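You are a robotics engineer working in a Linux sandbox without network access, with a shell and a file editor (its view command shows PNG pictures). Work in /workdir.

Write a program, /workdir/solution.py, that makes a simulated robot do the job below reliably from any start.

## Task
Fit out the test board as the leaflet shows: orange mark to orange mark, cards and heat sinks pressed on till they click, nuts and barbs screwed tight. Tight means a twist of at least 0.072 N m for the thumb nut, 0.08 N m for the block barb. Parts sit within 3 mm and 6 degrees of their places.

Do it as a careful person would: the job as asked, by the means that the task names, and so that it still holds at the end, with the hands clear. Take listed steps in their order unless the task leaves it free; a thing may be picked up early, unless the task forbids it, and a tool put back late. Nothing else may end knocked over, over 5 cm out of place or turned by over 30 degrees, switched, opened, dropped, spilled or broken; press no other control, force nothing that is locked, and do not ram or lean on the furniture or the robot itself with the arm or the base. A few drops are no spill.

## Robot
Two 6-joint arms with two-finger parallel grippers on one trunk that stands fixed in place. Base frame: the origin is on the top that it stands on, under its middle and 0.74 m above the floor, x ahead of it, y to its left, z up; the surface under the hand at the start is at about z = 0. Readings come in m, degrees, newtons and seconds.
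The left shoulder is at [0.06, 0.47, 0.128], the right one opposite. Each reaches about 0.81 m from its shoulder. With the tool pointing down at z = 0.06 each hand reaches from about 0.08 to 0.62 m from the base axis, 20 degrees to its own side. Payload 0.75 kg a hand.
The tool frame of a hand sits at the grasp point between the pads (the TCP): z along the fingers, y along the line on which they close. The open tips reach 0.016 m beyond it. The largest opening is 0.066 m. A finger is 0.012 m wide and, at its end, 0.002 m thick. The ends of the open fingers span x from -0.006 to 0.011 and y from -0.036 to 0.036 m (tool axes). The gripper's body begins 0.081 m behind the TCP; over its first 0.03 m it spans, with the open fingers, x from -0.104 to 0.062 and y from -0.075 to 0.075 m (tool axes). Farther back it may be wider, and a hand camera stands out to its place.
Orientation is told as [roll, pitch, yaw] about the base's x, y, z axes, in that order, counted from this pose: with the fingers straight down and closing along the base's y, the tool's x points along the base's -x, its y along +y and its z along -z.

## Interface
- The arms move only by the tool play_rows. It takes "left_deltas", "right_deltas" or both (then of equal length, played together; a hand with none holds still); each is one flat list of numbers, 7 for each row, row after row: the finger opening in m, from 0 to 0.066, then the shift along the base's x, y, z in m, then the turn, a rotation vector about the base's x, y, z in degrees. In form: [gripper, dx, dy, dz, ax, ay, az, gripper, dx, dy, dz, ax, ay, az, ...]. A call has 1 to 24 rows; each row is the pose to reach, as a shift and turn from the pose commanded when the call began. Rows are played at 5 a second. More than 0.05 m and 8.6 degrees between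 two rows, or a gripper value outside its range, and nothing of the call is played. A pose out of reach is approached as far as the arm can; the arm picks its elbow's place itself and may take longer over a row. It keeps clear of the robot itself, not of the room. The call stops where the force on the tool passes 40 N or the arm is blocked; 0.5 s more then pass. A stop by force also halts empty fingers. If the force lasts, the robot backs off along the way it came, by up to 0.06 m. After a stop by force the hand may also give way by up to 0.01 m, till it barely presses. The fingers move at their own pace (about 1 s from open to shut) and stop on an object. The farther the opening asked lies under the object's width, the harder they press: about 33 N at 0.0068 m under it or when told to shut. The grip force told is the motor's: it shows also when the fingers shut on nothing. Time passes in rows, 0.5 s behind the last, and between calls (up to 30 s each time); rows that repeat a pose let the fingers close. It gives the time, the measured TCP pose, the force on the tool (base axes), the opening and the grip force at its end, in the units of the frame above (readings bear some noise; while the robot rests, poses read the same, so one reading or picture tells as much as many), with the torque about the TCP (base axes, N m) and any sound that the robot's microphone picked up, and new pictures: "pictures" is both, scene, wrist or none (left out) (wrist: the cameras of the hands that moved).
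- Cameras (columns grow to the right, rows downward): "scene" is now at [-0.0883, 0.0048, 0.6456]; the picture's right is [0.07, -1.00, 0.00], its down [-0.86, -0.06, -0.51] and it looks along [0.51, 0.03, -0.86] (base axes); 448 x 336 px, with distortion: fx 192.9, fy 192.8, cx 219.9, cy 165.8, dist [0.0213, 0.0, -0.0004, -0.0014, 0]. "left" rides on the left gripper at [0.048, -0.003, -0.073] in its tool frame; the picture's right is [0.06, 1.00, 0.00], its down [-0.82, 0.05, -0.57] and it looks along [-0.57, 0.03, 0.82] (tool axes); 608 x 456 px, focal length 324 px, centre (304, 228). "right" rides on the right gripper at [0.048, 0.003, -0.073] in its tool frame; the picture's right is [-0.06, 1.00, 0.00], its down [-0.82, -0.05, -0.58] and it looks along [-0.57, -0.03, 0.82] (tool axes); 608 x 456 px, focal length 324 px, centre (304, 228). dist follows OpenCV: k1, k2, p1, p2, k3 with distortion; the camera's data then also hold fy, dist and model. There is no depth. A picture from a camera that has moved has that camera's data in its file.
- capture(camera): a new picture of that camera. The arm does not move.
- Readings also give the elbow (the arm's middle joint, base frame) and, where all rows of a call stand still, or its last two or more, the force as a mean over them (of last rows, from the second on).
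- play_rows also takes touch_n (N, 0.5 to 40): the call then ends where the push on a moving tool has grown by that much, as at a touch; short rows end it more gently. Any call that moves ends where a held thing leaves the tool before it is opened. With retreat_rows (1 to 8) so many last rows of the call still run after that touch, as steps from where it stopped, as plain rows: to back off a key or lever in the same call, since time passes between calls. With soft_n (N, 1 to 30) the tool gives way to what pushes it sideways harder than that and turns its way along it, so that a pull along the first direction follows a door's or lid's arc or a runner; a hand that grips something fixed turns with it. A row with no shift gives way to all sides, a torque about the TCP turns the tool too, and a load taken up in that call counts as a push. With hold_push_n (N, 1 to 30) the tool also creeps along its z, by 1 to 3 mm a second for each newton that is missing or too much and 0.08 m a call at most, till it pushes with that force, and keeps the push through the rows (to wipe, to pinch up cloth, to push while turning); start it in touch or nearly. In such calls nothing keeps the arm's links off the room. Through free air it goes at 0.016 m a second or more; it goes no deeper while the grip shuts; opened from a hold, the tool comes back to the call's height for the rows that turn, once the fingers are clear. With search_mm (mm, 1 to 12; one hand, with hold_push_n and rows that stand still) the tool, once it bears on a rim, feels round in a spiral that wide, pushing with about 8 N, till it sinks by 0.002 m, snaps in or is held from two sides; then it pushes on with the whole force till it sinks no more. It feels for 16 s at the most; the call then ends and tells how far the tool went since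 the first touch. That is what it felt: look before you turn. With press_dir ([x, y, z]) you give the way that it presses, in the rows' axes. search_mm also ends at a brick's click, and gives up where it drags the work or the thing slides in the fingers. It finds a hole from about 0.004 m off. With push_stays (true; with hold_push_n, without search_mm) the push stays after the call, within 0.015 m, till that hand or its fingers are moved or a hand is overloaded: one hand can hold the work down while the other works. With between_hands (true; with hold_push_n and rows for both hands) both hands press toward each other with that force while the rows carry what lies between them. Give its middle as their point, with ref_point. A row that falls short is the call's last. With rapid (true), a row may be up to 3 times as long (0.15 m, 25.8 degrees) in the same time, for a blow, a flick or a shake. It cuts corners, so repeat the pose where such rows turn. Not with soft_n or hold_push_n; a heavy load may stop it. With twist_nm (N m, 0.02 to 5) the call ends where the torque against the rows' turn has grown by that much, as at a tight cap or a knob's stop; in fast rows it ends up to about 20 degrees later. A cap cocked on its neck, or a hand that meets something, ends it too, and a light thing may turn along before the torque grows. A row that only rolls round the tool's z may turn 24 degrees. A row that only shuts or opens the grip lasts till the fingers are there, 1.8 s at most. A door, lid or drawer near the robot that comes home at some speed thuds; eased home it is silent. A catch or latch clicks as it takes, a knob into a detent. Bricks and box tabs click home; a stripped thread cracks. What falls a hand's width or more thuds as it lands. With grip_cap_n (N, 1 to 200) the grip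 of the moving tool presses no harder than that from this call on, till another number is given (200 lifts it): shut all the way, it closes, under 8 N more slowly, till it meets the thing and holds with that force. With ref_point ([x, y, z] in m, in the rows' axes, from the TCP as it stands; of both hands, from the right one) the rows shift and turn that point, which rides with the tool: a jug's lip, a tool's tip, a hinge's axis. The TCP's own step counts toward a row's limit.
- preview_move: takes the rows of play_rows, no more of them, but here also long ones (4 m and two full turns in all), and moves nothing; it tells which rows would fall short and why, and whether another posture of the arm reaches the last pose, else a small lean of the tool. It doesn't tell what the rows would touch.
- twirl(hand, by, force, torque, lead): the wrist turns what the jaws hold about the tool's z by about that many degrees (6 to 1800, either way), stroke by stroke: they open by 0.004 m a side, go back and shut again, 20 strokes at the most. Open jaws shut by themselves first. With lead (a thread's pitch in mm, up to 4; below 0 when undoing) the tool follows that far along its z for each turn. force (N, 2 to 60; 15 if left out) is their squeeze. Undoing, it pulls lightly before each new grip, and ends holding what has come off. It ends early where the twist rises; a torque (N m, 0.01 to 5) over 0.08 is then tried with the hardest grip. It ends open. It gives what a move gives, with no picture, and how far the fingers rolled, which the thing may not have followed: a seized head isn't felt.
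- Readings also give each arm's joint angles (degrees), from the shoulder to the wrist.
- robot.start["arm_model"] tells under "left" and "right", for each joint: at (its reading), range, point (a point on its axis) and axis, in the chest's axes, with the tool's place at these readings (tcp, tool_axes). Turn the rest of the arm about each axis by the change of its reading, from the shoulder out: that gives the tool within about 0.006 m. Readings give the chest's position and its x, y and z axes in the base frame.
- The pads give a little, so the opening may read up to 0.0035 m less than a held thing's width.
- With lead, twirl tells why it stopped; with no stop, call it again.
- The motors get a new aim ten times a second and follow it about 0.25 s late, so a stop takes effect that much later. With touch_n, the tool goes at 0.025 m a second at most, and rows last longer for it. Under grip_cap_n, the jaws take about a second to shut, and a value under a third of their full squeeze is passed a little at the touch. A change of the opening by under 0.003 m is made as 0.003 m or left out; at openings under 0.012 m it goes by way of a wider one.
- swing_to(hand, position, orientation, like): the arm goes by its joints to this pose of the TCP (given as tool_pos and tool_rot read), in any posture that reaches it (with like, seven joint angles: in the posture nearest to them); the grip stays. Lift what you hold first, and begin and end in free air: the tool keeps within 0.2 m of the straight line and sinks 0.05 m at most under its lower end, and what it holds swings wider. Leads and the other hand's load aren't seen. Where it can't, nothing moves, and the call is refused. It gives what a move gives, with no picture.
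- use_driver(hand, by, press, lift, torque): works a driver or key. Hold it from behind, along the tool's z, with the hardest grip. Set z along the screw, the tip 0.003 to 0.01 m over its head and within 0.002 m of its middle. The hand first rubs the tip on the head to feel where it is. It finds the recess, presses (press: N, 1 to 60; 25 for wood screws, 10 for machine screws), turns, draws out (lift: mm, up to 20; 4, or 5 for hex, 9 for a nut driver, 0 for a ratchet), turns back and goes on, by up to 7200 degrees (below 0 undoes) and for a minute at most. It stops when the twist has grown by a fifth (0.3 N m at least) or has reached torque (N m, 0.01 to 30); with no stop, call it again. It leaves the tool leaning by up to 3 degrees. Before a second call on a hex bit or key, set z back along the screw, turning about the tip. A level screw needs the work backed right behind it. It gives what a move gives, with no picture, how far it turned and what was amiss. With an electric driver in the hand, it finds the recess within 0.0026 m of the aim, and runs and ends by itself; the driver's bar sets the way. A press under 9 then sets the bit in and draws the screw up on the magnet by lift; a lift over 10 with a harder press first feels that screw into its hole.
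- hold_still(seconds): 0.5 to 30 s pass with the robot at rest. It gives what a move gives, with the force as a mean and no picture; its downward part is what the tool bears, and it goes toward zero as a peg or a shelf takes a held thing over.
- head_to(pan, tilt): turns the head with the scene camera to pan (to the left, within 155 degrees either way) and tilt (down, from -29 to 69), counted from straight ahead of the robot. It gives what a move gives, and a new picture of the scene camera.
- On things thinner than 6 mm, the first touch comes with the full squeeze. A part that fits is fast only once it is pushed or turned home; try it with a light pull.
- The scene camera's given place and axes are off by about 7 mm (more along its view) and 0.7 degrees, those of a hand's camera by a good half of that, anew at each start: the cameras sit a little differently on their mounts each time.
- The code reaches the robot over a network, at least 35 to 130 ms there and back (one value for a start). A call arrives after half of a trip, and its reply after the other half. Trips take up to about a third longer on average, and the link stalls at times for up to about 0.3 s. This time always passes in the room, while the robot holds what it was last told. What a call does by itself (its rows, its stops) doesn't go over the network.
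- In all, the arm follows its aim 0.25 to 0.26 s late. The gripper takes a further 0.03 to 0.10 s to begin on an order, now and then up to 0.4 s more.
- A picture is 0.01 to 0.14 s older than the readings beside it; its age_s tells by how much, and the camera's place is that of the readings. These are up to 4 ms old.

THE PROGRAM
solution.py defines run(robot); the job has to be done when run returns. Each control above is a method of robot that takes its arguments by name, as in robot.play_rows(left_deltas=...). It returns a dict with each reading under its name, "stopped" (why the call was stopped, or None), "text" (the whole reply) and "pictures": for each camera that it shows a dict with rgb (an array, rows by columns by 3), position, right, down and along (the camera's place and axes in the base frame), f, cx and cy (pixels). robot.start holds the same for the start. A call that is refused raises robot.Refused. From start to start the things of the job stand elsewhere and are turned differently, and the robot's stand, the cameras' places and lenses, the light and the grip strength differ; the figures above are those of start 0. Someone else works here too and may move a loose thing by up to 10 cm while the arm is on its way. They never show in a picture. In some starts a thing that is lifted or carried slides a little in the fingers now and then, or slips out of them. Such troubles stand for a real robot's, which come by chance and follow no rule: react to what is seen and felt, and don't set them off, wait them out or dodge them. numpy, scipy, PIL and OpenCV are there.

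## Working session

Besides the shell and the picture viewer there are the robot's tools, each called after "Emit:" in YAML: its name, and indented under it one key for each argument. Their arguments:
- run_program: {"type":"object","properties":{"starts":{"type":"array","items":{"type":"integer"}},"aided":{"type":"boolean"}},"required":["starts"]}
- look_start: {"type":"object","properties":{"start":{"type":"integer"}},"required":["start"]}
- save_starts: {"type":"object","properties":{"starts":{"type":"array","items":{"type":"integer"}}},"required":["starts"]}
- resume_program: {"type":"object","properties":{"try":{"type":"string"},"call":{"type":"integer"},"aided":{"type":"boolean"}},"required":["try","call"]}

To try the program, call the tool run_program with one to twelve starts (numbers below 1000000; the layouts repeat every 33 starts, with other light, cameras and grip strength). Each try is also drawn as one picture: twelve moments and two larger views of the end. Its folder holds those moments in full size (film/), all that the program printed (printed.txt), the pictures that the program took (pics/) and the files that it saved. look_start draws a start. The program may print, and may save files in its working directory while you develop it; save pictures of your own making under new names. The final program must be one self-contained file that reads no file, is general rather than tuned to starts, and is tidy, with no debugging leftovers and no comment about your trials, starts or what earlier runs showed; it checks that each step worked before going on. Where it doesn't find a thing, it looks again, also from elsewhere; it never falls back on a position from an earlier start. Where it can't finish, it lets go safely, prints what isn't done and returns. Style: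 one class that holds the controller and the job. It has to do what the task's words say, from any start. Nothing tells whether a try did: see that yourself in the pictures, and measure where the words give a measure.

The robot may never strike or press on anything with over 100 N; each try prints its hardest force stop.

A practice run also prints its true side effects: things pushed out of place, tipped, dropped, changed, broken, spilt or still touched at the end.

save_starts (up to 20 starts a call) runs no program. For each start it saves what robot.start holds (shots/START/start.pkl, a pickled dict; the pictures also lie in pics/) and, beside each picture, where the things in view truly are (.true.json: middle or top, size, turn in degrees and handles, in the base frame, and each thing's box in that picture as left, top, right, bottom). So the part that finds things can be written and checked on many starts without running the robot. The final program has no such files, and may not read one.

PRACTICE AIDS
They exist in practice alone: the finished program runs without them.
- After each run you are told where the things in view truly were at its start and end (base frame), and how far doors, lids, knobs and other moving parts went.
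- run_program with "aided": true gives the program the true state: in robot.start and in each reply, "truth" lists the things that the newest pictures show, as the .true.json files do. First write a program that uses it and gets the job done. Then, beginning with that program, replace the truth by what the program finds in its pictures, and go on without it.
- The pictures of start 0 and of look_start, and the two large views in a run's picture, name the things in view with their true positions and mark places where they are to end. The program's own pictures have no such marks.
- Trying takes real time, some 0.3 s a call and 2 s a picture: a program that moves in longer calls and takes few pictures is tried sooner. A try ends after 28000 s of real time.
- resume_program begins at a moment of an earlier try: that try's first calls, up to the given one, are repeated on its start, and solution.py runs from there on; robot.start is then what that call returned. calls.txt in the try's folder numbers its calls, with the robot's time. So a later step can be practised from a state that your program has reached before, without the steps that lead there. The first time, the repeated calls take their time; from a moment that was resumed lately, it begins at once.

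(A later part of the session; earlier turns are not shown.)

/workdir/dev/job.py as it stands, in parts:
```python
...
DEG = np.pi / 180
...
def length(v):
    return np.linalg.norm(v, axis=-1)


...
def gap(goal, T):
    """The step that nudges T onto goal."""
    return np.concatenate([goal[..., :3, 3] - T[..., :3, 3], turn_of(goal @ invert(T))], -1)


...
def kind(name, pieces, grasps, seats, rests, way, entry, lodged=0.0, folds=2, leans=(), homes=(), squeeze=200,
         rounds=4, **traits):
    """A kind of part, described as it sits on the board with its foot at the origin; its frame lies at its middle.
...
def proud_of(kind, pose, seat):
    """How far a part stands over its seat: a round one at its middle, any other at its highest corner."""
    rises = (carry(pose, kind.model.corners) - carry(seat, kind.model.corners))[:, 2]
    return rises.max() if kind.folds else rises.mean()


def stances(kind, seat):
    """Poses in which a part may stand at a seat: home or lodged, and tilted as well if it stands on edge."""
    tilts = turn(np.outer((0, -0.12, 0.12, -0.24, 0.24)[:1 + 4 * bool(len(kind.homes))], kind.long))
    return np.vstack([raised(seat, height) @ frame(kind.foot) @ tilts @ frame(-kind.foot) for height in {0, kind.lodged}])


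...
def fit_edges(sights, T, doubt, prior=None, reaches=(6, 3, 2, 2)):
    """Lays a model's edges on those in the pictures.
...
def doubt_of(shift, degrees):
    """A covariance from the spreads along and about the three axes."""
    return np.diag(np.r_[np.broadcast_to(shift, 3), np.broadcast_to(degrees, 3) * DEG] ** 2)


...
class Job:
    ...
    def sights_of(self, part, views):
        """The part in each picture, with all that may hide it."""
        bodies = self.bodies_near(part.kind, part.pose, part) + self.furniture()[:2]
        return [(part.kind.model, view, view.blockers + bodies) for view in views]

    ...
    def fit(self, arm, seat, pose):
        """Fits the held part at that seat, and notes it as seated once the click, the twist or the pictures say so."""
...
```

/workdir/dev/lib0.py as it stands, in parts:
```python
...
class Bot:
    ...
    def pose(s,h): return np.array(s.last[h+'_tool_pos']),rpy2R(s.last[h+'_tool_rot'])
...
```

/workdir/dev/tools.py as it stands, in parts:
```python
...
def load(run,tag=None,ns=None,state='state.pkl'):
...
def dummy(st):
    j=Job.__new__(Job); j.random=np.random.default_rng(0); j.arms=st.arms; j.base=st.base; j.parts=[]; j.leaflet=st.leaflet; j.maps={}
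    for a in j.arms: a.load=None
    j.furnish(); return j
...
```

```bash
cd /workdir; cat dev/tools.py dev/fin.py dev/x_base.py dev/e18.py; cat /tmp/t1.py
```

```text
import sys,time,pickle,os,glob; sys.path.insert(0,'/workdir/dev')
from job import *
np.set_printoptions(precision=2,suppress=True,linewidth=190)
MODELS=dict(F1=FINGERS[1],F0=FINGERS[-1],PALM=PALM,FORE=FORE,UPPER=UPPER,**{k.name:k.model for k in KINDS}); KIND={k.name:k for k in KINDS}
def load(run,tag=None,ns=None,state='state.pkl'):
    d=glob.glob(f'/workdir/runs/{run}')[0]; st=pickle.load(open(d+'/'+state,'rb')); arms={a['name']:Record(**a) for a in st['arms']}; V=[]
    for f in sorted(glob.glob(d+'/w/*.pkl'),key=lambda f:int(os.path.basename(f)[:-4])):
        if ns is not None and int(os.path.basename(f)[:-4]) not in ns: continue
        m=pickle.load(open(f,'rb'))
        if tag is not None and m['tag'] not in ([tag] if isinstance(tag,str) else tag): continue
        v=Record(**m); v.rgb=cv2.imread(f[:-3]+'png')[:,:,::-1].copy(); v.centre=np.array([303.5,227.5]); v.arm=arms[m['arm']]; v.run=run
        v.blockers=[(MODELS[n],T) for n,T in v.blockers]; v.cover=[(MODELS[n],T) for n,T in v.cover]
        V.append(v)
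    st=Record(**st); st.arms=list(arms.values()); st.dir=d
    st.shift=np.r_[np.round((st.base[:2,3]-(-303,-25))/50)*50+(-303,-25),0]
    return V,st
def truth(st):
    return [(k[0],np.array(k[1:])+st.shift,t.get('yaw',t.get('turn')),t) for k,t in st.things.items()]
def dummy(st):
    j=Job.__new__(Job); j.random=np.random.default_rng(0); j.arms=st.arms; j.base=st.base; j.parts=[]; j.leaflet=st.leaflet; j.maps={}
    for a in j.arms: a.load=None
    j.furnish(); return j
def vis(model,T,v,others=()):
    E=model.edges; eye=(invert(T)@v.pose)[:3,3]; d=unit(eye-E[:,:3]); a,b=(d*E[:,6:9]).sum(1),(d*E[:,9:12]).sum(1)
    k=np.nonzero(np.where(E[:,12]>0,a*b<0,np.maximum(a,b)>0.1))[0]
    return k[~hidden_by(model,eye,E[k,:3])]
def crop(v,items,centre,half,size=380,gamma=0.8,upright=True):
    """virtual camera aimed at centre, showing +-half mm, z up; items=[(model,T)]"""
    c=np.array(centre,float); d=c-v.pose[:3,3]; P=facing(d,-Z if abs(unit(d)[2])<0.97 else -X,v.pose[:3,3]); f=size/2/half*length(d)
    w=Record(pose=P,f=f,centre=np.array([size/2,size/2])); K=lambda u:np.array([[u.f,0,u.centre[0]],[0,u.f,u.centre[1]],[0,0,1]])
    im=cv2.warpPerspective(v.rgb,K(v)@v.pose[:3,:3].T@P[:3,:3]@np.linalg.inv(K(w)),(size,size),flags=cv2.INTER_CUBIC|cv2.WARP_INVERSE_MAP)
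    im=(255*(im/255.)**gamma).astype(np.uint8)
    for m,T,*col in items:
        k=vis(m,T,v)
        for p in project(w,carry(T,m.edges[k,:3]))[0]:
            if np.abs(p).max()<1e4: cv2.circle(im,(int(p[0]*4),int(p[1]*4)),4,col[0] if col else (255,0,255),-1,cv2.LINE_AA,2)
    cv2.putText(im,str(getattr(v,'n','')),(2,12),0,0.4,(255,255,0),1); return im
def ortho(v,T,xr,yr,z,res=0.15,gamma=0.8,tick=10):
    """plane z of frame T; image x = T.x to the right, image y = T.y up"""
    w=Record(pose=invert(T)@v.pose,f=v.f,centre=v.centre); sh=(int((xr[1]-xr[0])/res),int((yr[1]-yr[0])/res))
    im=from_above(w,v.rgb,(xr[0],yr[0]),sh,res,z); im=np.ascontiguousarray((255*(im/255.)**gamma).astype(np.uint8).transpose(1,0,2)[::-1])
    return ticks(im,xr,yr,res,tick)
def ticks(im,xr,yr,res,tick):
    for x in np.arange(np.ceil(xr[0]/tick)*tick,xr[1],tick):
        for y in np.arange(np.ceil(yr[0]/tick)*tick,yr[1],tick):
            p=(int((x-xr[0])/res),int(im.shape[0]-1-(y-yr[0])/res)); cv2.drawMarker(im,p,(255,0,255) if x==0 or y==0 else (0,255,255),cv2.MARKER_CROSS,5,1)
            if y-tick<yr[0]: cv2.putText(im,'%d'%x,(p[0]-8,im.shape[0]-3),0,0.33,(255,0,0),1)
            if x-tick<xr[0]: cv2.putText(im,'%d'%y,(0,p[1]+3),0,0.33,(255,0,0),1)
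    return im
def sheet(ims,cols,out='a'):
    H=max(i.shape[0] for i in ims);W=max(i.shape[1] for i in ims); ims=[np.pad(i,((0,H-i.shape[0]),(0,W-i.shape[1]),(0,0))) for i in ims]
    while len(ims)%cols: ims.append(np.zeros_like(ims[0]))
    cv2.imwrite(f'/workdir/v/{out}.png',np.vstack([np.hstack(ims[k:k+cols]) for k in range(0,len(ims),cols)])[:,:,::-1])
def flow(ims,width,out='a'):
    rows=[[]]
    for i in ims:
        if rows[-1] and sum(j.shape[1] for j in rows[-1])+i.shape[1]>width: rows.append([])
        rows[-1].append(i)
    R=[]
    for r in rows:
        H=max(i.shape[0] for i in r); a=np.hstack([np.pad(i,((0,H-i.shape[0]),(0,0),(0,0))) for i in r]); R.append(np.pad(a,((0,0),(0,max(0,width-a.shape[1])),(0,0))))
    cv2.imwrite(f'/workdir/v/{out}.png',np.vstack(R)[:,:,::-1])
def thing(st,name,near=None):
    c=[(carry(st.base,np.array([k[1:]]))[0],t) for k,t in st.things.items() if k[0]==name]
    return min(c,key=lambda c:length(c[0]-near)) if near is not None else c[0]
def aim(V):
    """point where the views' aim rays meet"""
    A=np.zeros((3,3));b=np.zeros(3)
    for v in V: r=v.pose[:3,:3]@unit((0,110-228,324)); M=np.eye(3)-np.outer(r,r); A+=M; b+=M@v.pose[:3,3]
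    return np.linalg.solve(A,b)
def share(model,T,V,blockers=(),w=0.6):
    a=b=0
    for v in V:
        P,px,n,s=edges_in_view(model,T,v,blockers(v) if callable(blockers) else blockers)
        if len(P):
            o,st=edge_profiles(v,px,n,3); a+=s@(st*np.exp(-0.5*(o/w)**2)).max(1); b+=s.sum()
    return a/max(b,1)
def fingermask(v):
    return []
def dims(make,P,sets,free=None,rounds=3,span=1.2,doubt=None,step=1.5,blockers=()):
    """sets=[[T,views]]; coordinate search on the edge share"""
    P=dict(P)
    for r in range(rounds):
        m=build(make(Record(**P)),step)
        if doubt is not None:
            for s in sets: s[0]=fit_edges([(m,v,blockers(v) if callable(blockers) else blockers) for v in s[1]],s[0],doubt,reaches=(6,3,2) if r==0 else (2,2))[0]
        for k in (free or P):
            xs=P[k]+np.linspace(-1,1,7)*span*0.55**r
            sc=[np.mean([share(m,s[0],s[1],blockers,0.9 if r==0 else 0.6) for s in sets]) for m in (build(make(Record(**{**P,k:x})),step) for x in xs)]
            i=int(np.argmax(sc)); x=xs[i]
            if 0<i<6: x+=(xs[1]-xs[0])*(sc[i+1]-sc[i-1])/(4*sc[i]-2*sc[i+1]-2*sc[i-1]+1e-12)
            P[k]=round(float(x),2)
    m=build(make(Record(**P)),step); print(P,'share',[round(share(m,s[0],s[1],blockers),2) for s in sets]); return P,m
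def revive(run,at=None):
    """A job as it was at a checkpoint (the last one up to call at)."""
    d=glob.glob(f'/workdir/runs/{run}')[0]; f=d+'/state.pkl'
    if at is not None: f=d+'/w/at%d.pk'%max(n for n in (int(f.split('at')[-1][:-3]) for f in glob.glob(d+'/w/at*.pk')) if n<=at)
    st=pickle.load(open(f,'rb')); j=Job.__new__(Job); j.random=np.random.default_rng(0); j.maps={}
    j.parts=[Record(**{**p,'kind':KIND[p['kind']]}) for p in st['parts']]
    j.arms=[Record(**{**a,'load':None if a['load'] is None else j.parts[a['load']]}) for a in st['arms']]
    j.base,j.leaflet=st['base'],st['leaflet']; j.blanks=[(KIND[k],p) for k,p in st['blanks']]; j.furnish(); j.things=st['things']; j.note=lambda *a:None; j.mishaps=[]; return j
def why(j,part,pose=None,rise=LIFT):
    pose=part.pose if pose is None else pose; kind=part.kind; tools=pose@kind.tool
    for arm in j.arms:
        q=joints_for(arm,tools); above=carry(tools,PALM.corners)[...,2].min(1)>5
        r=above&within_range(arm,q,2*DEG); b=r&within_range(arm,joints_for(arm,backed(tools,STAND_OFF)),1.5*DEG); u=b&within_range(arm,joints_for(arm,raised(tools,rise)),1.5*DEG)
        o=u&(off_own_body(arm,q)>-3); f=np.isfinite(j.reach_costs(arm,tools,kind.width,part,rise))
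        print('   ',arm.name,'above',above.sum(),'range',r.sum(),'backed',b.sum(),'raised',u.sum(),'own',o.sum(),'free',f.sum(),np.flatnonzero(f)[:20])
def gname(kind,g):
    n=[i for i,h in enumerate(kind.grasps) if h is g]
    return n[0] if n else 'IMPROVISED skew %.0f span %.0f'%(length(gap(g.start,g.tool)[3:])/DEG,g.span)
from tools import *
import json; sys.path.insert(0,'/tmp')
from sh import pics
def fview(run,n,shift=(303,25,0),fix=True):
    t,f=pics(run)[n]; d=json.load(open(f[:-3]+'json'))
    v=Record(rgb=cv2.imread(f)[:,:,::-1].copy(),f=d['f'],centre=np.array([d['cx'],d['cy']])-0.5,pose=facing(d['along'],d['down'],1000*np.array(d['position'])-shift),n=n,name=f.split('_')[-1][:-4],blockers=[])
    v.fix=None; g=v.pose; rng=np.random.default_rng(0)
    for k in range(25*fix):
        v.fix=locate_by_pads(v,35)
        if v.fix: v.pose=v.fix[0]; break
        v.pose=nudged(g,rng.normal(size=6)*np.r_[6,6,6,[2.5*DEG]*3])
    else: v.pose=g
    v.tool=v.pose@invert(MOUNTS[v.name]); v.blockers=hand_bodies(v.tool,66)[:2]
    return v
import sys,time,pickle,os,traceback,re; sys.path.insert(0,'/workdir/dev')
from job import *
np.set_printoptions(precision=2,suppress=True,linewidth=190)
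KIND={k.name:k for k in KINDS}
def plain(bodies):
    names={id(m):n for n,m in dict(F1=FINGERS[1],F0=FINGERS[-1],PALM=PALM,FORE=FORE,UPPER=UPPER).items()}; names.update({id(k.model):k.name for k in KINDS})
    return [(names[id(m)],T) for m,T in bodies]
def fmt(x):
    if isinstance(x,np.ndarray) and x.shape==(6,): return '[%.1f %.1f %.1f | %.1f %.1f %.1f]'%(*x[:3],*x[3:]/DEG)
    if isinstance(x,np.ndarray): return str(x.round(1))
    return '%.2f'%x if isinstance(x,(float,np.floating)) else str(x)
def gname(kind,g):
    n=[i for i,h in enumerate(kind.grasps) if h is g]
    return n[0] if n else 'IMPROVISED skew %.0f span %.0f'%(length(gap(g.start,g.tool)[3:])/DEG,g.span)
class Logged(Job):
    limit=3000; patience=600; t=0; t_add=0
    def __init__(s,robot):
        sys.stdout=open('out.txt','w',buffering=1); os.makedirs('w',exist_ok=True)
        s.n=0; s.tag=''; s.things={}; s.moves=[]; s.views=[]; s.t0=time.time(); s.reply=robot.start; super().__init__(robot); s.heed(robot.start)
        s.start_no=int(re.search(r'start(\d+)',os.getcwd()).group(1))
    def heed(s,r):
        s.truth=r.get('truth') or []
        for t in s.truth:
            c=np.array(t['centre'])*1000
            for k in list(s.things):
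                if k[0]==t['name'] and length(c-k[1:])<5: del s.things[k]
            s.things[(t['name'],*c)]=t
    def shift(s): return np.r_[np.round((s.base[:2,3]-(-303,-25))/50)*50+(-303,-25),0]
    def true_near(s,part,place=None):
        place=part.pose[:3,3] if place is None else place
        c=[(np.array(t['centre'])*1000+s.shift(),t) for t in s.truth if t['name']==part.kind.name]
        if not c: return ''
        p,t=min(c,key=lambda c:length(c[0]-place)); return 'true %s yaw %s tilt %s'%(p.round(),t.get('yaw'),t.get('tilt'))
    def note(s,what,part,*a):
        print('%4d'%s.n,what,*[fmt(x) for x in a], ('%s at %s up %s %s'%(part.kind.name,part.pose[:3,3].round(1),part.pose[2,:3].round(2),s.true_near(part))) if what in('examined','verified','doubtful','not found') else '', ' '.join('%.2f'%f.value for f in getattr(part,'fits',[])) if what in('examined','doubtful','not found') else '')
    def call(s,control,**a):
        if s.limit and (s.t>s.limit or s.t-s.t_add>s.patience): raise TimeoutError('guard')
        try: r=super().call(control,**a)
        except Setback as e: print('    ',s.n,'REFUSED',e); raise
        s.n+=1; s.heed(r); s.reply=r; s.t=r.get('t') or s.t
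        extra=[l for l in r['text'].split('\n') if l and not l.startswith(('t:','left_','right_','chest','head pan','left joints','right joints','truth','stops so far'))]
        if control not in('capture','head_to') and extra: print('    ',s.n,control,'|'.join(extra)[:420],'| stopped:' if r.get('stopped') else '',r.get('stopped') or '')
        return r
    def play(s,arm,rows,opening=None,touches=False,**o):
        q0,l0=arm.q,arm.aim; ok=super().play(arm,rows,opening,touches,**o); s.moves.append((s.n,arm.name,q0,l0,np.array(rows),arm.q,arm.aim,np.r_[arm.force,arm.torque],ok,{**o,'touches':touches})); return ok
    def shoot(s,cam):
        v=super().shoot(cam); v.n=s.n; cv2.imwrite('w/%03d.png'%s.n,v.rgb[:,:,::-1]); return v
    def place_view(s,v):
        v=super().place_view(v); a=v.arm
        if not hasattr(v,'tag'): v.tag,v.truth=s.tag,s.truth
        pickle.dump(dict(n=v.n,tag=v.tag,arm=a.name,q=v.q,pose=v.pose,tool=v.tool,width=v.width,f=v.f,fix=v.fix,truth=v.truth,blockers=plain(v.blockers),cover=plain(v.cover),
            mount=mount_frame(a),load=a.load and (a.load.kind.name,a.grasp,a.grip),parts=[(p.kind.name,p.pose,p.seat) for p in s.parts]),open('w/%03d.pkl'%v.n,'wb'))
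        return v
    def save(s,name='state.pkl'):
        ix=lambda p:None if p is None else [i for i,q in enumerate(s.parts) if q is p][0]
        pickle.dump(dict(n=s.n,arms=[{**vars(a),'load':ix(a.load)} for a in s.arms],base=s.base,moves=s.moves if name=='state.pkl' else [],things=s.things,leaflet=s.leaflet,blanks=[(k.name,p) for k,p in s.blanks],
            parts=[{**{k:v for k,v in vars(p).items() if k not in('views','fits')},'kind':p.kind.name} for p in s.parts]),open(name,'wb'))
        print('saved',name,s.n,'calls',round(time.time()-s.t0),'s real',round(time.process_time(),1),'s cpu, t',s.now())
    def now(s): return s.reply.get('t') or s.reply.get('time') or (re.search(r't: ([\d.]+)',s.reply.get('text','')) or [0,None])[1]
    def mark(s): s.save('w/at%d.pk'%s.n)
    def restore(s,name):
        st=pickle.load(open(name,'rb')); s.parts=[Record(**{**p,'kind':KIND[p['kind']]}) for p in st['parts']]
        s.arms=[Record(**{**a,'load':None if a['load'] is None else s.parts[a['load']]}) for a in st['arms']]
        s.base,s.leaflet,s.n=st['base'],st['leaflet'],st['n']; s.blanks=[(KIND[k],p) for k,p in st['blanks']]; s.furnish(); s.read(s.robot.start)
    def quick(s):
        import glob
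        for d in sorted(glob.glob('/workdir/runs/*_start%d'%s.start_no))[::-1]:
            f=sorted(glob.glob(d+'/w/at*.pk'),key=lambda f:int(f.split('at')[-1][:-3]))
            if f and int(d.split('/')[-1][:3])>=22 and int(f[0].split('at')[-1][:-3])>60:
                s.restore(f[0]); s.n=0; print('quick from',f[0])
                for a in s.arms: a.aim,a.adrift=a.q,True; s.follow(a,s.arc_way(a.q,s.parking(a,0)),50); a.stray=np.zeros(6)
                for p in s.parts:
                    if p.kind is SPRING and p.pose[2,2]<0: p.pose=p.pose@UPSIDE_DOWN
                return True
        return False
    def fit(s,arm,seat,pose): s.mark(); return super().fit(arm,seat,pose)
    def add(s,kind): s.t_add=s.t; print('=====',kind.name,'t',s.t); s.mark(); return super().add(kind)
    def hand_over(s,arm,*a): print('     hand over from',arm.name); return super().hand_over(arm,*a)
    def search(s,kind): print('     search',kind.name,s.missed_at); return super().search(kind)
    def take(s,arm,part,grasp):
        T=part.pose@grasp.start; print('     take',part.kind.name,arm.name,gname(part.kind,grasp),'lean %.0f'%np.degrees(np.arccos(np.clip(-T[2,2],-1,1))),'w',grasp.width,'fits',grasp.fits); return super().take(arm,part,grasp)
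    def job(s,todo=None,fresh=True):
        try:
            if fresh=='quick' and s.quick(): pass
            elif fresh: s.start_up(); print('missing',[(k.name,s.missing(k)) for k in KINDS if s.missing(k)],'t',s.reply.get('t'))
            for kind in ([KINDS[k] for k in todo] if todo else [k for k in KINDS for _ in s.free_seats(k)]):
                try: s.add(kind)
                except Setback as e:
                    print('GAVE UP',e); s.stand_down()
                    if kind.name in('water block','mounting spring'): break
            s.stand_down(); print('LEFT',[(k.name,len(s.free_seats(k))) for k in KINDS if s.free_seats(k)])
        except Exception: print(traceback.format_exc())
        finally: s.save()
"""locate on logged memory events, with pictures"""
import re,multiprocessing as mp
from tools import *
def events():
    E=[]
    for d in sorted(glob.glob('/workdir/runs/'+os.environ.get('R','031')+'_*')):
        for line in open(d+'/out.txt'):
            m=re.match(r'\s*(\d+) (examined|not found|doubtful).*?memory stick at \[(.*?)\] up \[(.*?)\]',line)
            if m and (not os.environ.get("Q") or float(m.group(3).split()[1])<140): E.append((os.path.basename(d),int(m.group(1)),np.array(m.group(3).split(),float),np.array(m.group(4).split(),float),m.group(2)))
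    return E
def one(e):
    run,n,p,up,what=e
    try: V,st=load(run,ns=range(n-6,n+1))
    except Exception: return
    V=V[-2:]
    if not V: return
    j=dummy(st); j.parts=[Record(kind=KIND[k],pose=T,seat=s,failures=0) for k,T,s in V[-1].parts]
    near=[q for q in j.parts if q.kind is MEMORY and length(q.pose[:3,3]-p)<14 and q.seat is None]
    part=near[0] if near and what!='doubtful' else Record(kind=MEMORY,seat=None,failures=0,pose=facing(unit(up),Y+0.01*X if abs(up[1])<0.5 else Z,p))
    t=time.process_time(); ok=j.locate(part,V); f=part.fits[0]
    return dict(run=run,n=n,what=what,ok=ok,p=p,seen=f.seen,value=f.value,share=f.share,ev=mark_evidence(j.sights_of(part,V),f.seen),t=time.process_time()-t,home=at_home(MEMORY,f.seen[None])[0])
if __name__=='__main__':
    with mp.Pool(2) as P: R=[r for r in P.map(one,events(),2) if r]
    ims=[]; H=[r for r in R if r['home'] and r['ok'] and r['seen'][1,3]>150]
    if H: print("home",len(H),'value',np.percentile([r['value'] for r in H],[0,10,50,100]),'ev',np.percentile([r['ev'] for r in H],[0,10,50,100]),'cpu',np.mean([r['t'] for r in R]))
    for r in R:
        if r['home'] and r['ok'] and r['seen'][1,3]>150: continue
        print(r['run'][-7:],r['n'],r['what'],r['ok'],'%.2f %.2f ev %.1f'%(r['value'],r['share'],r['ev']),r['seen'][:3,3].round(),r['seen'][2,:3].round(2)) if r['ok'] or r['what']!='doubtful' or r['value']>0.55 else 0
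        if r['ok'] or r['value']>0.6: V,st=load(r['run'],ns=range(r['n']-6,r['n']+1)); ims+=[crop(v,[(MEMORY.model,r['seen'])],r['p'],85,260) for v in V[-2:]]
    if ims: sheet(ims[:30],6)
from tools import *
for d in sorted(glob.glob('/workdir/runs/032_*')):
    if not os.path.exists(d+'/state.pkl'): continue
    st=pickle.load(open(d+'/state.pkl','rb')); sh=np.r_[np.round((st['base'][:2,3]-(-303,-25))/50)*50+(-303,-25),0]
    H={}
    for f in sorted(glob.glob(d+'/w/*.pkl'),key=lambda f:int(os.path.basename(f)[:-4])):
        m=pickle.load(open(f,'rb'))
        for x in m['truth']:
            c=np.array(x['centre'])*1000+sh
            if x['name']=='memory stick' and abs(c[1])<112 and c[2]<37.5 and abs(c[0])<5:
                key=min((78,102,-78,-102),key=lambda y:abs(y-c[1]))
            elif x['name']=='graphics card' and abs(c[1]-10)<6 and c[2]<51 and abs(c[0]-126)<12: key='G'
            else: continue
            h=H.setdefault(key,[]); e=(x.get('tilt'),round(c[1] if key!='G' else c[0]),round(c[2]))
            if not h or h[-1][1]!=e: h.append((m['n'],e))
    print(os.path.basename(d)); 
    for k,h in H.items(): print('   ',k,' '.join('%d:%s/%s/%s'%(n,*e) for n,e in h))
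```

```bash
cd /workdir; grep -h "verified.*\(memory\|graphics\)" runs/03[012]_*/out.txt | head -20; grep -c "verified.*\(memory\|graphics\)" runs/03[012]_*/out.txt; grep -n "def stances" -A14 src/*.py; grep -n "def proud_of" -A8 src/*.py; cat /tmp/sh.py
```

```text
1377 verified [0.5 -1.2 5.0 | -0.1 -0.5 0.1] 0.69 proud 5.55 memory stick at [  0.5 100.8  39.8] up [ 0.01 -0.    1.  ] true [  0. 101.  40.] yaw -90.0 tilt 0 
1398 verified [-0.3 0.4 -1.0 | -3.3 1.0 0.0] 0.40 proud 0.33 memory stick at [ -0.3 102.4  33.8] up [-0.02 -0.06  1.  ] true [ 0. 99. 34.] yaw -90.0 tilt 9 
1444 verified [0.4 -0.2 -0.1 | 2.7 -0.2 0.1] 0.69 proud 0.26 memory stick at [ 0.4 77.8 34.7] up [0.   0.05 1.  ] true [  0. 100.  35.] yaw -90.0 tilt 8 
1549 verified [0.3 -0.3 -0.3 | -0.9 0.2 -0.1] 0.62 proud -0.05 memory stick at [   0.3 -102.3   34.5] up [-0.   -0.02  1.  ] true [  0. 100.  35.] yaw -90.0 tilt 8 
1657 verified [0.4 0.1 -0.1 | -0.0 0.2 -0.0] 0.68 proud 0.12 memory stick at [  0.4 -77.9  34.7] up [-0. -0.  1.] true [  0. 100.  35.] yaw -90.0 tilt 8 
1697 verified [0.5 0.8 5.0 | 0.4 -3.0 -0.1] 0.51 proud 5.90 graphics card at [127.1  10.8  53. ] up [0.05 0.01 1.  ]  
1725 verified [0.1 0.2 0.8 | -0.4 -0.2 -0.2] 0.46 proud 1.35 graphics card at [126.6  10.2  48.8] up [ 0.   -0.01  1.  ]  
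1298 verified [0.4 -0.3 -0.4 | 1.4 0.2 0.0] 0.61 proud -0.13 memory stick at [ 0.4 77.7 34.4] up [-0.    0.03  1.  ] true [ -8. 283.  22.] yaw -90.0 tilt 0 
1341 verified [0.5 -0.5 0.2 | 1.5 -0.3 0.2] 0.76 proud 0.58 memory stick at [  0.5 101.5  35. ] up [0.   0.03 1.  ] true [ -8. 283.  22.] yaw -90.0 tilt 0 
1382 verified [0.5 0.9 0.3 | 5.1 -0.2 0.2] 0.70 proud 0.86 memory stick at [  0.5 -77.1  35.1] up [0.   0.09 1.  ] true [  0. -78.  35.] yaw -90.0 tilt 1 
1424 verified [0.0 0.7 0.4 | 3.6 1.9 -0.4] 0.64 proud 2.66 memory stick at [   0.  -101.3   35.2] up [-0.03  0.06  1.  ] true [  0. -78.  35.] yaw -90.0 tilt 1 
1488 verified [0.3 -0.2 1.2 | -0.2 -1.1 -0.1] 0.50 proud 1.62 graphics card at [126.8   9.8  49.2] up [ 0.02 -0.    1.  ]  
1408 verified [0.5 -0.5 -0.2 | 1.7 -0.3 0.1] 0.70 proud 0.16 memory stick at [ 0.5 77.5 34.6] up [0.   0.03 1.  ] true [ -8. 283.  22.] yaw -90.0 tilt 0 
1456 verified [0.3 0.2 -0.5 | 0.4 0.3 -0.1] 0.61 proud -0.21 memory stick at [  0.3 102.2  34.3] up [-0.    0.01  1.  ] true [ -8. 251.  22.] yaw -90.0 tilt 0 
1501 verified [0.1 1.0 0.9 | 4.5 2.4 0.1] 0.70 proud 3.90 memory stick at [  0.1 -77.   35.7] up [-0.04  0.08  1.  ] true [  0. -78.  36.] yaw -90.0 tilt 1 
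1530 verified [-0.0 0.5 -0.1 | 5.8 1.2 0.0] 0.67 proud 1.70 memory stick at [ -0.  -77.5  34.7] up [-0.02  0.1   0.99] true [ -8. 283.  22.] yaw -90.0 tilt 0 
1575 verified [0.0 1.0 -0.5 | 5.6 0.9 -0.5] 0.64 proud 0.84 memory stick at [   0.  -101.    34.3] up [-0.02  0.1   1.  ] true [   0. -102.   35.] yaw -90.0 tilt 1 
1636 verified [0.2 -0.5 3.8 | -0.7 -2.4 0.1] 0.54 proud 5.09 graphics card at [126.7   9.5  51.8] up [ 0.04 -0.01  1.  ]  
1663 verified [0.7 -0.1 3.7 | -0.7 -2.5 0.1] 0.58 proud 5.02 graphics card at [127.3   9.9  51.7] up [ 0.04 -0.01  1.  ]  
1688 verified [-0.2 0.0 2.3 | -0.3 -0.8 0.0] 0.46 proud 2.82 graphics card at [126.4  10.   50.3] up [ 0.01 -0.01  1.  ]  
runs/030_start75/out.txt:7
runs/030_start76/out.txt:5
runs/031_start69/out.txt:8
runs/031_start83/out.txt:6
runs/031_start84/out.txt:5
runs/031_start86/out.txt:5
runs/031_start87/out.txt:6
runs/031_start88/out.txt:11
runs/031_start90/out.txt:4
runs/031_start92/out.txt:5
runs/031_start93/out.txt:8
runs/031_start94/out.txt:7
runs/031_start96/out.txt:9
runs/031_start97/out.txt:0
runs/032_start100/out.txt:0
runs/032_start123/out.txt:0
runs/032_start130/out.txt:0
runs/032_start82/out.txt:0
runs/032_start85/out.txt:0
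runs/032_start91/out.txt:0
runs/032_start93/out.txt:0
runs/032_start94/out.txt:0
runs/032_start96/out.txt:0
runs/032_start98/out.txt:0
src/24_parts.py:187:def stances(kind, seat):
src/24_parts.py-188-    """Poses in which a part may stand at a seat: home or lodged, and tilted as well if it stands on edge."""
src/24_parts.py-189-    tilts = turn(np.outer((0, -0.12, 0.12, -0.24, 0.24)[:1 + 4 * bool(len(kind.homes))], kind.long))
src/24_parts.py-190-    return np.vstack([raised(seat, height) @ frame(kind.foot) @ tilts @ frame(-kind.foot) for height in {0, kind.lodged}])
src/24_parts.py-191-
src/24_parts.py-192-
src/24_parts.py-193-def on_table(kind, poses):
src/24_parts.py-194-    return raised(poses, -carry(poses, kind.model.corners)[..., 2:].min(-2))
src/24_parts.py-195-
src/24_parts.py-196-
src/24_parts.py-197-def right_way_up(kind, poses):
src/24_parts.py-198-    """A spring is alike at both ends, so it is never noted as upside down."""
src/24_parts.py-199-    return np.where((poses[..., 2:3, 2:3] < -0.5) & (kind is SPRING), poses @ UPSIDE_DOWN, poses)
src/24_parts.py-200-
src/24_parts.py-201-
src/24_parts.py:181:def proud_of(kind, pose, seat):
src/24_parts.py-182-    """How far a part stands over its seat: a round one at its middle, any other at its highest corner."""
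src/24_parts.py-183-    rises = (carry(pose, kind.model.corners) - carry(seat, kind.model.corners))[:, 2]
src/24_parts.py-184-    return rises.max() if kind.folds else rises.mean()
src/24_parts.py-185-
src/24_parts.py-186-
src/24_parts.py-187-def stances(kind, seat):
src/24_parts.py-188-    """Poses in which a part may stand at a seat: home or lodged, and tilted as well if it stands on edge."""
src/24_parts.py-189-    tilts = turn(np.outer((0, -0.12, 0.12, -0.24, 0.24)[:1 + 4 * bool(len(kind.homes))], kind.long))
import sys,glob,cv2,numpy as np,os
def pics(d):
    d='/workdir/runs/'+d
    calls=[(int(l.split()[0]),float(l.split()[1])) for l in open(d+'/calls.txt') if l.split()[3] in('capture','head_to')]
    fs=sorted([f for f in glob.glob(d+'/pics/*.png') if not os.path.basename(f).startswith('000')],key=lambda f:int(os.path.basename(f).split('_')[0]))
    assert len(fs)==len(calls),(len(fs),len(calls))
    return {n:(t,f) for (n,t),f in zip(calls,fs)}
if __name__=='__main__':
    P=pics(sys.argv[1]); w=int(sys.argv[2]); cols=int(sys.argv[3]); ims=[]
    for n in sys.argv[4:]:
        if int(n) not in P: print('no',n); continue
        t,f=P[int(n)]
        im=cv2.imread(f); im=cv2.resize(im,(w,w*3//4),interpolation=cv2.INTER_AREA); cv2.putText(im,'%s %ds %s'%(n,t,f.split('_')[-1][:-4]),(4,16),0,0.55,(0,255,255),2); ims.append(im)
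    while len(ims)%cols: ims.append(0*ims[0])
    cv2.imwrite('/workdir/v/a.png',np.vstack([np.hstack(ims[i:i+cols]) for i in range(0,len(ims),cols)]))
```

```bash
cd /workdir/dev; cat > e19.py <<'E'
"""stands_true on logged verified events"""
import re,multiprocessing as mp
from tools import *
def events():
    E=[]
    for d in sorted(glob.glob('/workdir/runs/03[01]_*')):
        if not os.path.exists(d+'/out.txt'): continue
        for line in open(d+'/out.txt'):
            m=re.match(r'\s*(\d+) verified.*?(memory stick|graphics card) at \[(.*?)\]',line)
            if m: E.append((os.path.basename(d),int(m.group(1)),m.group(2),np.array(m.group(3).split(),float)))
    return E
def true_of(run,n,name,seat,st):
    out=[]
    for f in sorted(glob.glob(f'/workdir/runs/{run}/w/*.pkl'),key=lambda f:int(os.path.basename(f)[:-4])):
        k=int(os.path.basename(f)[:-4])
        if k<n-12: continue
        for x in pickle.load(open(f,'rb'))['truth']:
            c=np.array(x['centre'])*1000+st.shift
            if x['name']==name and length((c-seat[:3,3])[:2])<9: out.append((k,x.get('tilt'),(c-seat[:3,3]).round(0)))
        if out: return out[0]
def get(e):
    run,n,name,p=e; kind=KIND[name]
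    V,st=load(run,ns=range(n-8,n+1)); V=V[-2:]
    j=dummy(st); j.parts=[Record(kind=KIND[k],pose=T,seat=s,failures=0) for k,T,s in V[-1].parts]
    i=np.argmin(length(kind.seats[:,:3,3]-p)); seat=kind.seats[i]
    part=min((q for q in j.parts if q.kind is kind),key=lambda q:length(q.pose[:3,3]-p)); part.pose=seat
    return j,part,seat,V,st
def one(e):
    run,n,name,p=e; kind=KIND[name]; j,part,seat,V,st=get(e)
    sights=j.sights_of(part,V)
    fits=[fit_edges(sights,pose,doubt_of(0.5,1+3*np.abs(seat[:3,:3]@kind.long))) for pose in stances(kind,seat)]
    seen,_,share=max(fits,key=lambda fit:fit[2]-0.005*length(gap(fit[0],seat)[:3]))
    g=gap(seen,seat)
    return '%s %d %s y%d [%.1f %.1f %.1f | %.1f %.1f %.1f] share %.2f proud %.1f %s  true %s fix %s'%(run,n,name[:3],seat[1,3],*g[:3],*g[3:]/DEG,share,proud_of(kind,seen,seat),'OK ' if share>0.2 and length(g[3:])<4.5*DEG and proud_of(kind,seen,seat)<2.7 else 'BAD',true_of(run,n,name,seat,st),[v.fix is not None and bool(v.fix) for v in V])
if __name__=='__main__':
    with mp.Pool(2) as P:
        for r in P.imap(one,events(),2): print(r)
E
time ./py e19.py
```

```text
030_start75 1377 mem y102 [0.5 -1.2 4.9 | -0.0 -0.5 0.1] share 0.69 proud 5.5 BAD  true (1375, 0, array([ 0., -1.,  5.])) fix [True, True]
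030_start75 1398 mem y102 [0.0 -2.3 -0.1 | 8.9 1.2 -0.1] share 0.70 proud 1.8 BAD  true (1396, 9, array([ 0., -3., -1.])) fix [True, True]
030_start75 1444 mem y78 [0.4 -0.0 -0.1 | 3.2 -0.2 0.1] share 0.69 proud 0.3 OK   true (1446, 2, array([0., 0., 0.])) fix [True, True]
030_start75 1549 mem y-102 [0.3 -0.3 -0.3 | -0.9 0.2 -0.1] share 0.62 proud -0.0 OK   true (1589, 1, array([0., 0., 0.])) fix [True, True]
030_start75 1657 mem y-78 [0.4 0.1 -0.1 | -0.0 0.2 -0.0] share 0.68 proud 0.1 OK   true (1685, 1, array([0., 0., 0.])) fix [True, True]
030_start75 1697 gra y10 [-0.0 0.1 0.0 | -0.2 0.2 -0.2] share 0.43 proud 0.2 OK   true None fix [False, True]
030_start75 1725 gra y10 [0.1 0.2 0.7 | -0.3 -0.2 -0.1] share 0.46 proud 1.0 OK   true None fix [True, True]
030_start76 1298 mem y78 [0.4 -0.3 -0.4 | 1.4 0.1 0.0] share 0.61 proud -0.1 OK   true None fix [True, True]
030_start76 1341 mem y102 [0.5 -0.5 0.2 | 1.5 -0.2 0.2] share 0.76 proud 0.5 OK   true None fix [True, True]
030_start76 1382 mem y-78 [0.5 0.8 0.3 | 5.1 -0.1 0.2] share 0.70 proud 0.8 BAD  true (1380, 1, array([0., 0., 0.])) fix [True, True]
030_start76 1424 mem y-102 [0.0 0.7 0.3 | 3.6 1.8 -0.4] share 0.64 proud 2.5 OK   true None fix [True, True]
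030_start76 1488 gra y10 [0.2 -0.2 1.3 | -0.2 -1.1 -0.2] share 0.50 proud 1.8 OK   true None fix [True, True]
031_start69 1408 mem y78 [0.5 -0.5 -0.2 | 1.7 -0.3 0.1] share 0.70 proud 0.1 OK   true (1435, 2, array([0., 0., 0.])) fix [True, True]
031_start69 1456 mem y102 [0.3 0.2 -0.5 | 0.4 0.3 -0.1] share 0.61 proud -0.2 OK   true (1594, 0, array([0., 0., 0.])) fix [True, True]
031_start69 1501 mem y-78 [0.1 1.0 0.9 | 4.3 2.3 0.1] share 0.70 proud 3.7 BAD  true (1501, 1, array([0., 0., 1.])) fix [True, True]
031_start69 1530 mem y-78 [-0.1 -0.6 -0.2 | 2.3 1.3 0.0] share 0.70 proud 1.4 OK   true (1532, 2, array([ 0., -1.,  0.])) fix [True, True]
031_start69 1575 mem y-102 [0.1 1.0 -0.5 | 5.6 0.8 -0.5] share 0.64 proud 0.8 BAD  true (1573, 1, array([0., 0., 0.])) fix [True, True]
031_start69 1636 gra y10 [-0.2 -0.2 2.7 | 0.1 -1.1 0.2] share 0.51 proud 3.0 BAD  true None fix [True, True]
031_start69 1663 gra y10 [-0.1 0.1 0.7 | -0.3 -0.0 0.2] share 0.54 proud 1.2 OK   true None fix [True, True]
031_start69 1688 gra y10 [-0.1 0.2 1.9 | -0.3 -0.8 -0.0] share 0.46 proud 2.5 OK   true None fix [True, True]
031_start83 1145 mem y78 [0.6 0.0 0.7 | 0.6 0.0 0.2] share 0.68 proud 0.8 OK   true (1372, 1, array([0., 0., 0.])) fix [True, True]
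031_start83 1192 mem y102 [0.2 -0.1 -0.4 | 2.3 0.6 0.2] share 0.60 proud 0.3 OK   true (1210, 2, array([0., 0., 0.])) fix [True, True]
031_start83 1239 mem y-78 [0.3 -0.3 -0.1 | 1.0 0.6 0.1] share 0.71 proud 0.6 OK   true (1259, 1, array([0., 0., 0.])) fix [True, True]
031_start83 1287 mem y-102 [0.5 0.0 0.4 | 0.7 0.5 -0.1] share 0.59 proud 1.0 OK   true (1285, 1, array([0., 0., 0.])) fix [True, True]
031_start83 1344 gra y10 [0.4 0.1 2.8 | 0.2 -1.9 -0.0] share 0.41 proud 3.3 BAD  true None fix [True, True]
031_start83 1372 gra y10 [0.5 -0.2 0.4 | -0.1 -0.8 -0.0] share 0.62 proud 0.7 OK   true None fix [True, True]
031_start84 1295 mem y78 [0.5 1.0 0.5 | 2.6 -0.4 0.0] share 0.66 proud 1.0 OK   true (1293, 0, array([0., 0., 0.])) fix [True, True]
031_start84 1400 mem y102 [0.4 0.7 -0.0 | -1.1 0.0 0.1] share 0.72 proud 0.1 OK   true None fix [True, True]
031_start84 1442 mem y-78 [0.7 -0.2 0.4 | 1.5 -0.3 0.2] share 0.63 proud 0.8 OK   true (1525, 1, array([0., 0., 0.])) fix [True, True]
031_start84 1488 mem y-102 [0.3 -0.3 -0.3 | 1.5 0.2 0.0] share 0.67 proud 0.0 OK   true None fix [True, True]
031_start84 1525 gra y10 [0.3 -0.2 1.1 | -0.1 -0.8 0.2] share 0.52 proud 1.4 OK   true None fix [True, True]
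031_start86 1384 mem y78 [0.6 -0.2 0.9 | 1.0 0.4 0.3] share 0.64 proud 1.4 OK   true (1382, 1, array([0., 0., 0.])) fix [True, True]
031_start86 1425 mem y102 [0.7 0.8 1.4 | 4.6 0.6 0.1] share 0.65 proud 2.4 BAD  true None fix [True, True]
031_start86 1491 mem y-78 [0.1 0.4 0.2 | 0.6 0.5 -0.2] share 0.67 proud 0.8 OK   true None fix [True, True]
031_start86 1540 mem y-102 [0.4 -0.0 -0.0 | 0.6 0.4 -0.1] share 0.62 proud 0.5 OK   true (1542, 1, array([0., 0., 0.])) fix [True, True]
031_start86 1598 gra y10 [0.4 -0.2 0.6 | -0.1 -0.5 0.5] share 0.54 proud 0.7 OK   true None fix [True, True]
031_start87 1221 mem y78 [0.1 -0.0 -0.4 | 0.9 0.7 -0.1] share 0.65 proud 0.4 OK   true (1221, 1, array([0., 0., 0.])) fix [True, True]
031_start87 1267 mem y102 [0.2 -0.1 -0.3 | 0.6 0.3 0.2] share 0.70 proud 0.2 OK   true None fix [True, True]
031_start87 1343 mem y-78 [0.3 -0.3 -0.1 | 0.6 0.5 0.2] share 0.69 proud 0.5 OK   true (1345, 1, array([0., 0., 0.])) fix [True, True]
031_start87 1427 mem y-102 [1.7 -0.6 2.7 | 1.3 0.1 0.2] share 0.55 proud 2.9 BAD  true (1425, 2, array([0., 0., 3.])) fix [True, True]
031_start87 1475 mem y-102 [-0.2 -0.8 1.0 | 2.5 0.3 0.4] share 0.70 proud 1.5 OK   true (1473, 2, array([ 0., -1.,  1.])) fix [True, True]
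031_start87 1532 gra y10 [0.6 -0.1 0.9 | -0.2 -1.2 -0.2] share 0.52 proud 1.3 OK   true None fix [True, True]
031_start88 1261 mem y78 [0.6 -0.3 1.3 | 1.6 0.8 0.3] share 0.72 proud 2.2 OK   true (1259, 1, array([0., 0., 1.])) fix [True, True]
031_start88 1307 mem y102 [0.3 -0.0 0.1 | 1.1 0.2 0.2] share 0.72 proud 0.4 OK   true (1309, 1, array([0., 0., 0.])) fix [True, True]
031_start88 1354 mem y-78 [0.4 -0.9 0.1 | 3.1 -0.0 0.2] share 0.71 proud 0.4 OK   true (1352, 3, array([ 0., -1.,  0.])) fix [True, True]
031_start88 1401 mem y-102 [0.2 -0.9 -0.5 | 1.2 0.5 -0.1] share 0.66 proud 0.2 OK   true (1495, 2, array([ 0., -1.,  0.])) fix [True, True]
031_start88 1462 gra y10 [0.6 -0.5 5.1 | 0.8 -1.5 0.3] share 0.57 proud 6.3 BAD  true None fix [True, True]
031_start88 1526 gra y10 [-6.6 0.3 -1.4 | -0.2 -14.4 0.9] share 0.24 proud 1.8 BAD  true None fix [True, True]
031_start88 1540 gra y10 [0.2 -0.9 -1.8 | 0.4 -0.4 -0.7] share 0.22 proud -1.2 OK   true None fix [True, True]
031_start88 1556 gra y10 [-8.6 -0.3 -3.2 | -1.0 -11.1 0.6] share 0.30 proud 0.1 BAD  true None fix [True, True]
031_start88 1570 gra y10 [-6.1 0.2 -3.3 | -0.6 -17.1 0.7] share 0.35 proud 1.1 BAD  true None fix [True, True]
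031_start88 1719 gra y10 [0.6 0.0 3.2 | 0.1 0.7 0.0] share 0.60 proud 3.5 BAD  true None fix [True, True]
031_start88 1746 gra y10 [0.0 0.2 1.3 | 1.1 0.1 -0.0] share 0.58 proud 2.7 OK   true None fix [True, True]
031_start90 1317 mem y78 [0.2 -0.3 -0.3 | -0.3 0.2 -0.1] share 0.70 proud -0.1 OK   true None fix [True, True]
031_start90 1363 mem y102 [0.6 0.8 1.1 | 0.7 0.3 0.3] share 0.71 proud 1.6 OK   true (1361, 1, array([0., 0., 0.])) fix [True, True]
031_start90 1406 mem y-78 [0.4 0.0 0.6 | -0.1 0.7 0.1] share 0.73 proud 1.4 OK   true (1404, 1, array([0., 0., 0.])) fix [True, True]
031_start90 1451 mem y-102 [0.1 -0.4 0.5 | 0.9 -0.2 0.1] share 0.63 proud 0.7 OK   true None fix [True, True]
031_start92 1398 mem y78 [0.2 0.0 -0.1 | 1.8 0.6 0.1] share 0.69 proud 0.7 OK   true (1396, 1, array([0., 0., 0.])) fix [True, True]
031_start92 1467 mem y-78 [0.2 0.7 -0.3 | -1.9 0.3 -0.0] share 0.70 proud 0.2 OK   true (1613, 2, array([0., 1., 0.])) fix [True, True]
031_start92 1532 mem y102 [0.1 -0.4 1.4 | -5.2 -0.9 0.2] share 0.68 proud 2.7 BAD  true (1532, 2, array([0., 1., 1.])) fix [True, True]
031_start92 1596 mem y-102 [0.2 -0.4 -0.5 | 1.3 0.4 0.1] share 0.64 proud -0.0 OK   true (1613, 1, array([0., 0., 0.])) fix [True, True]
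031_start92 1635 gra y10 [0.1 0.2 1.5 | 0.4 -0.8 0.3] share 0.50 proud 2.2 OK   true (1623, 1, array([0., 0., 1.])) fix [True, True]
031_start93 1500 mem y102 [-0.1 0.2 0.0 | 1.5 1.1 -0.0] share 0.67 proud 1.4 OK   true (1498, 1, array([0., 0., 0.])) fix [True, True]
031_start93 1548 mem y78 [0.0 0.1 0.5 | 2.7 1.8 -0.2] share 0.66 proud 2.6 OK   true (1546, 2, array([0., 0., 0.])) fix [True, True]
031_start93 1696 mem y-102 [1.4 -0.5 2.7 | 0.2 2.0 0.2] share 0.62 proud 5.0 BAD  true (1835, 14, array([0., 5., 3.])) fix [True, True]
031_start93 1726 mem y-102 [0.1 4.9 2.4 | -13.6 0.3 0.0] share 0.65 proud 3.9 BAD  true (1835, 14, array([0., 5., 3.])) fix [True, True]
031_start93 1742 mem y-102 [0.4 4.8 3.3 | -13.4 -0.0 -0.0] share 0.65 proud 4.4 BAD  true (1835, 14, array([0., 5., 3.])) fix [True, True]
031_start93 1758 mem y-102 [1.9 4.9 2.9 | -13.2 1.1 0.2] share 0.64 proud 5.1 BAD  true (1835, 14, array([0., 5., 3.])) fix [True, True]
031_start93 1928 mem y-78 [0.3 0.8 5.6 | 0.6 1.1 -0.1] share 0.72 proud 6.9 BAD  true (1950, 3, array([0., 1., 0.])) fix [True, True]
031_start93 1948 mem y-78 [0.2 0.3 -0.5 | -5.3 0.2 -0.1] share 0.67 proud 0.2 BAD  true (1950, 3, array([0., 1., 0.])) fix [True, True]
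031_start94 1207 mem y102 [0.5 0.4 0.1 | 4.1 -0.4 0.1] share 0.68 proud 0.9 OK   true (1205, 2, array([0., 0., 0.])) fix [True, True]
031_start94 1269 mem y78 [-0.0 0.5 0.0 | 3.2 1.4 0.1] share 0.71 proud 1.8 OK   true (1267, 1, array([0., 0., 0.])) fix [True, True]
031_start94 1338 mem y-78 [0.7 -0.3 1.7 | 0.1 2.1 -0.1] share 0.68 proud 4.2 BAD  true (1338, 2, array([0., 0., 1.])) fix [True, True]
031_start94 1353 mem y-78 [0.1 -0.0 0.7 | -1.0 2.2 0.0] share 0.63 proud 3.4 BAD  true (1342, 2, array([0., 0., 1.])) fix [True, True]
031_start94 1380 mem y-78 [0.2 -4.5 -0.9 | 12.9 0.5 -0.2] share 0.60 proud 0.7 BAD  true (1380, 14, array([ 0., -4., -1.])) fix [True, True]
031_start94 1538 mem y-102 [0.4 -0.7 0.6 | -0.4 0.5 -0.1] share 0.63 proud 1.2 OK   true (1557, 1, array([0., 0., 0.])) fix [True, True]
031_start94 1601 gra y10 [-0.8 -0.1 3.3 | -0.1 -1.8 -0.2] share 0.53 proud 3.7 BAD  true None fix [True, True]
031_start96 1210 mem y102 [-0.0 -0.6 -0.0 | 1.0 1.3 0.3] share 0.69 proud 1.5 OK   true None fix [True, True]
031_start96 1256 mem y78 [0.6 0.4 0.2 | 3.9 -0.3 0.3] share 0.68 proud 0.8 OK   true None fix [True, True]
031_start96 1320 mem y-78 [0.2 -0.5 -0.1 | 0.4 0.1 0.0] share 0.68 proud 0.0 OK   true None fix [True, True]
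031_start96 1414 mem y-102 [0.1 -1.5 3.0 | -0.1 -0.4 0.2] share 0.43 proud 3.5 BAD  true None fix [True, True]
031_start96 1429 mem y-102 [-0.4 4.5 -0.8 | -17.6 -1.7 0.0] share 0.49 proud 2.6 BAD  true None fix [True, True]
031_start96 1433 mem y-102 [0.5 4.5 -1.6 | -17.7 -0.5 0.1] share 0.40 proud 0.5 BAD  true None fix [True, True]
031_start96 1448 mem y-102 [0.4 4.3 -0.7 | -17.7 -0.7 -0.0] share 0.38 proud 1.6 BAD  true None fix [True, True]
031_start96 1467 mem y-102 [-1.2 4.5 -2.0 | -17.8 -0.9 0.1] share 0.44 proud 0.6 BAD  true None fix [True, True]
031_start96 1858 gra y10 [-0.2 -0.1 2.9 | -0.2 -1.0 -0.2] share 0.54 proud 3.2 BAD  true None fix [True, True]
real	0m19.334s
user	0m35.635s
sys	0m0.255s
```

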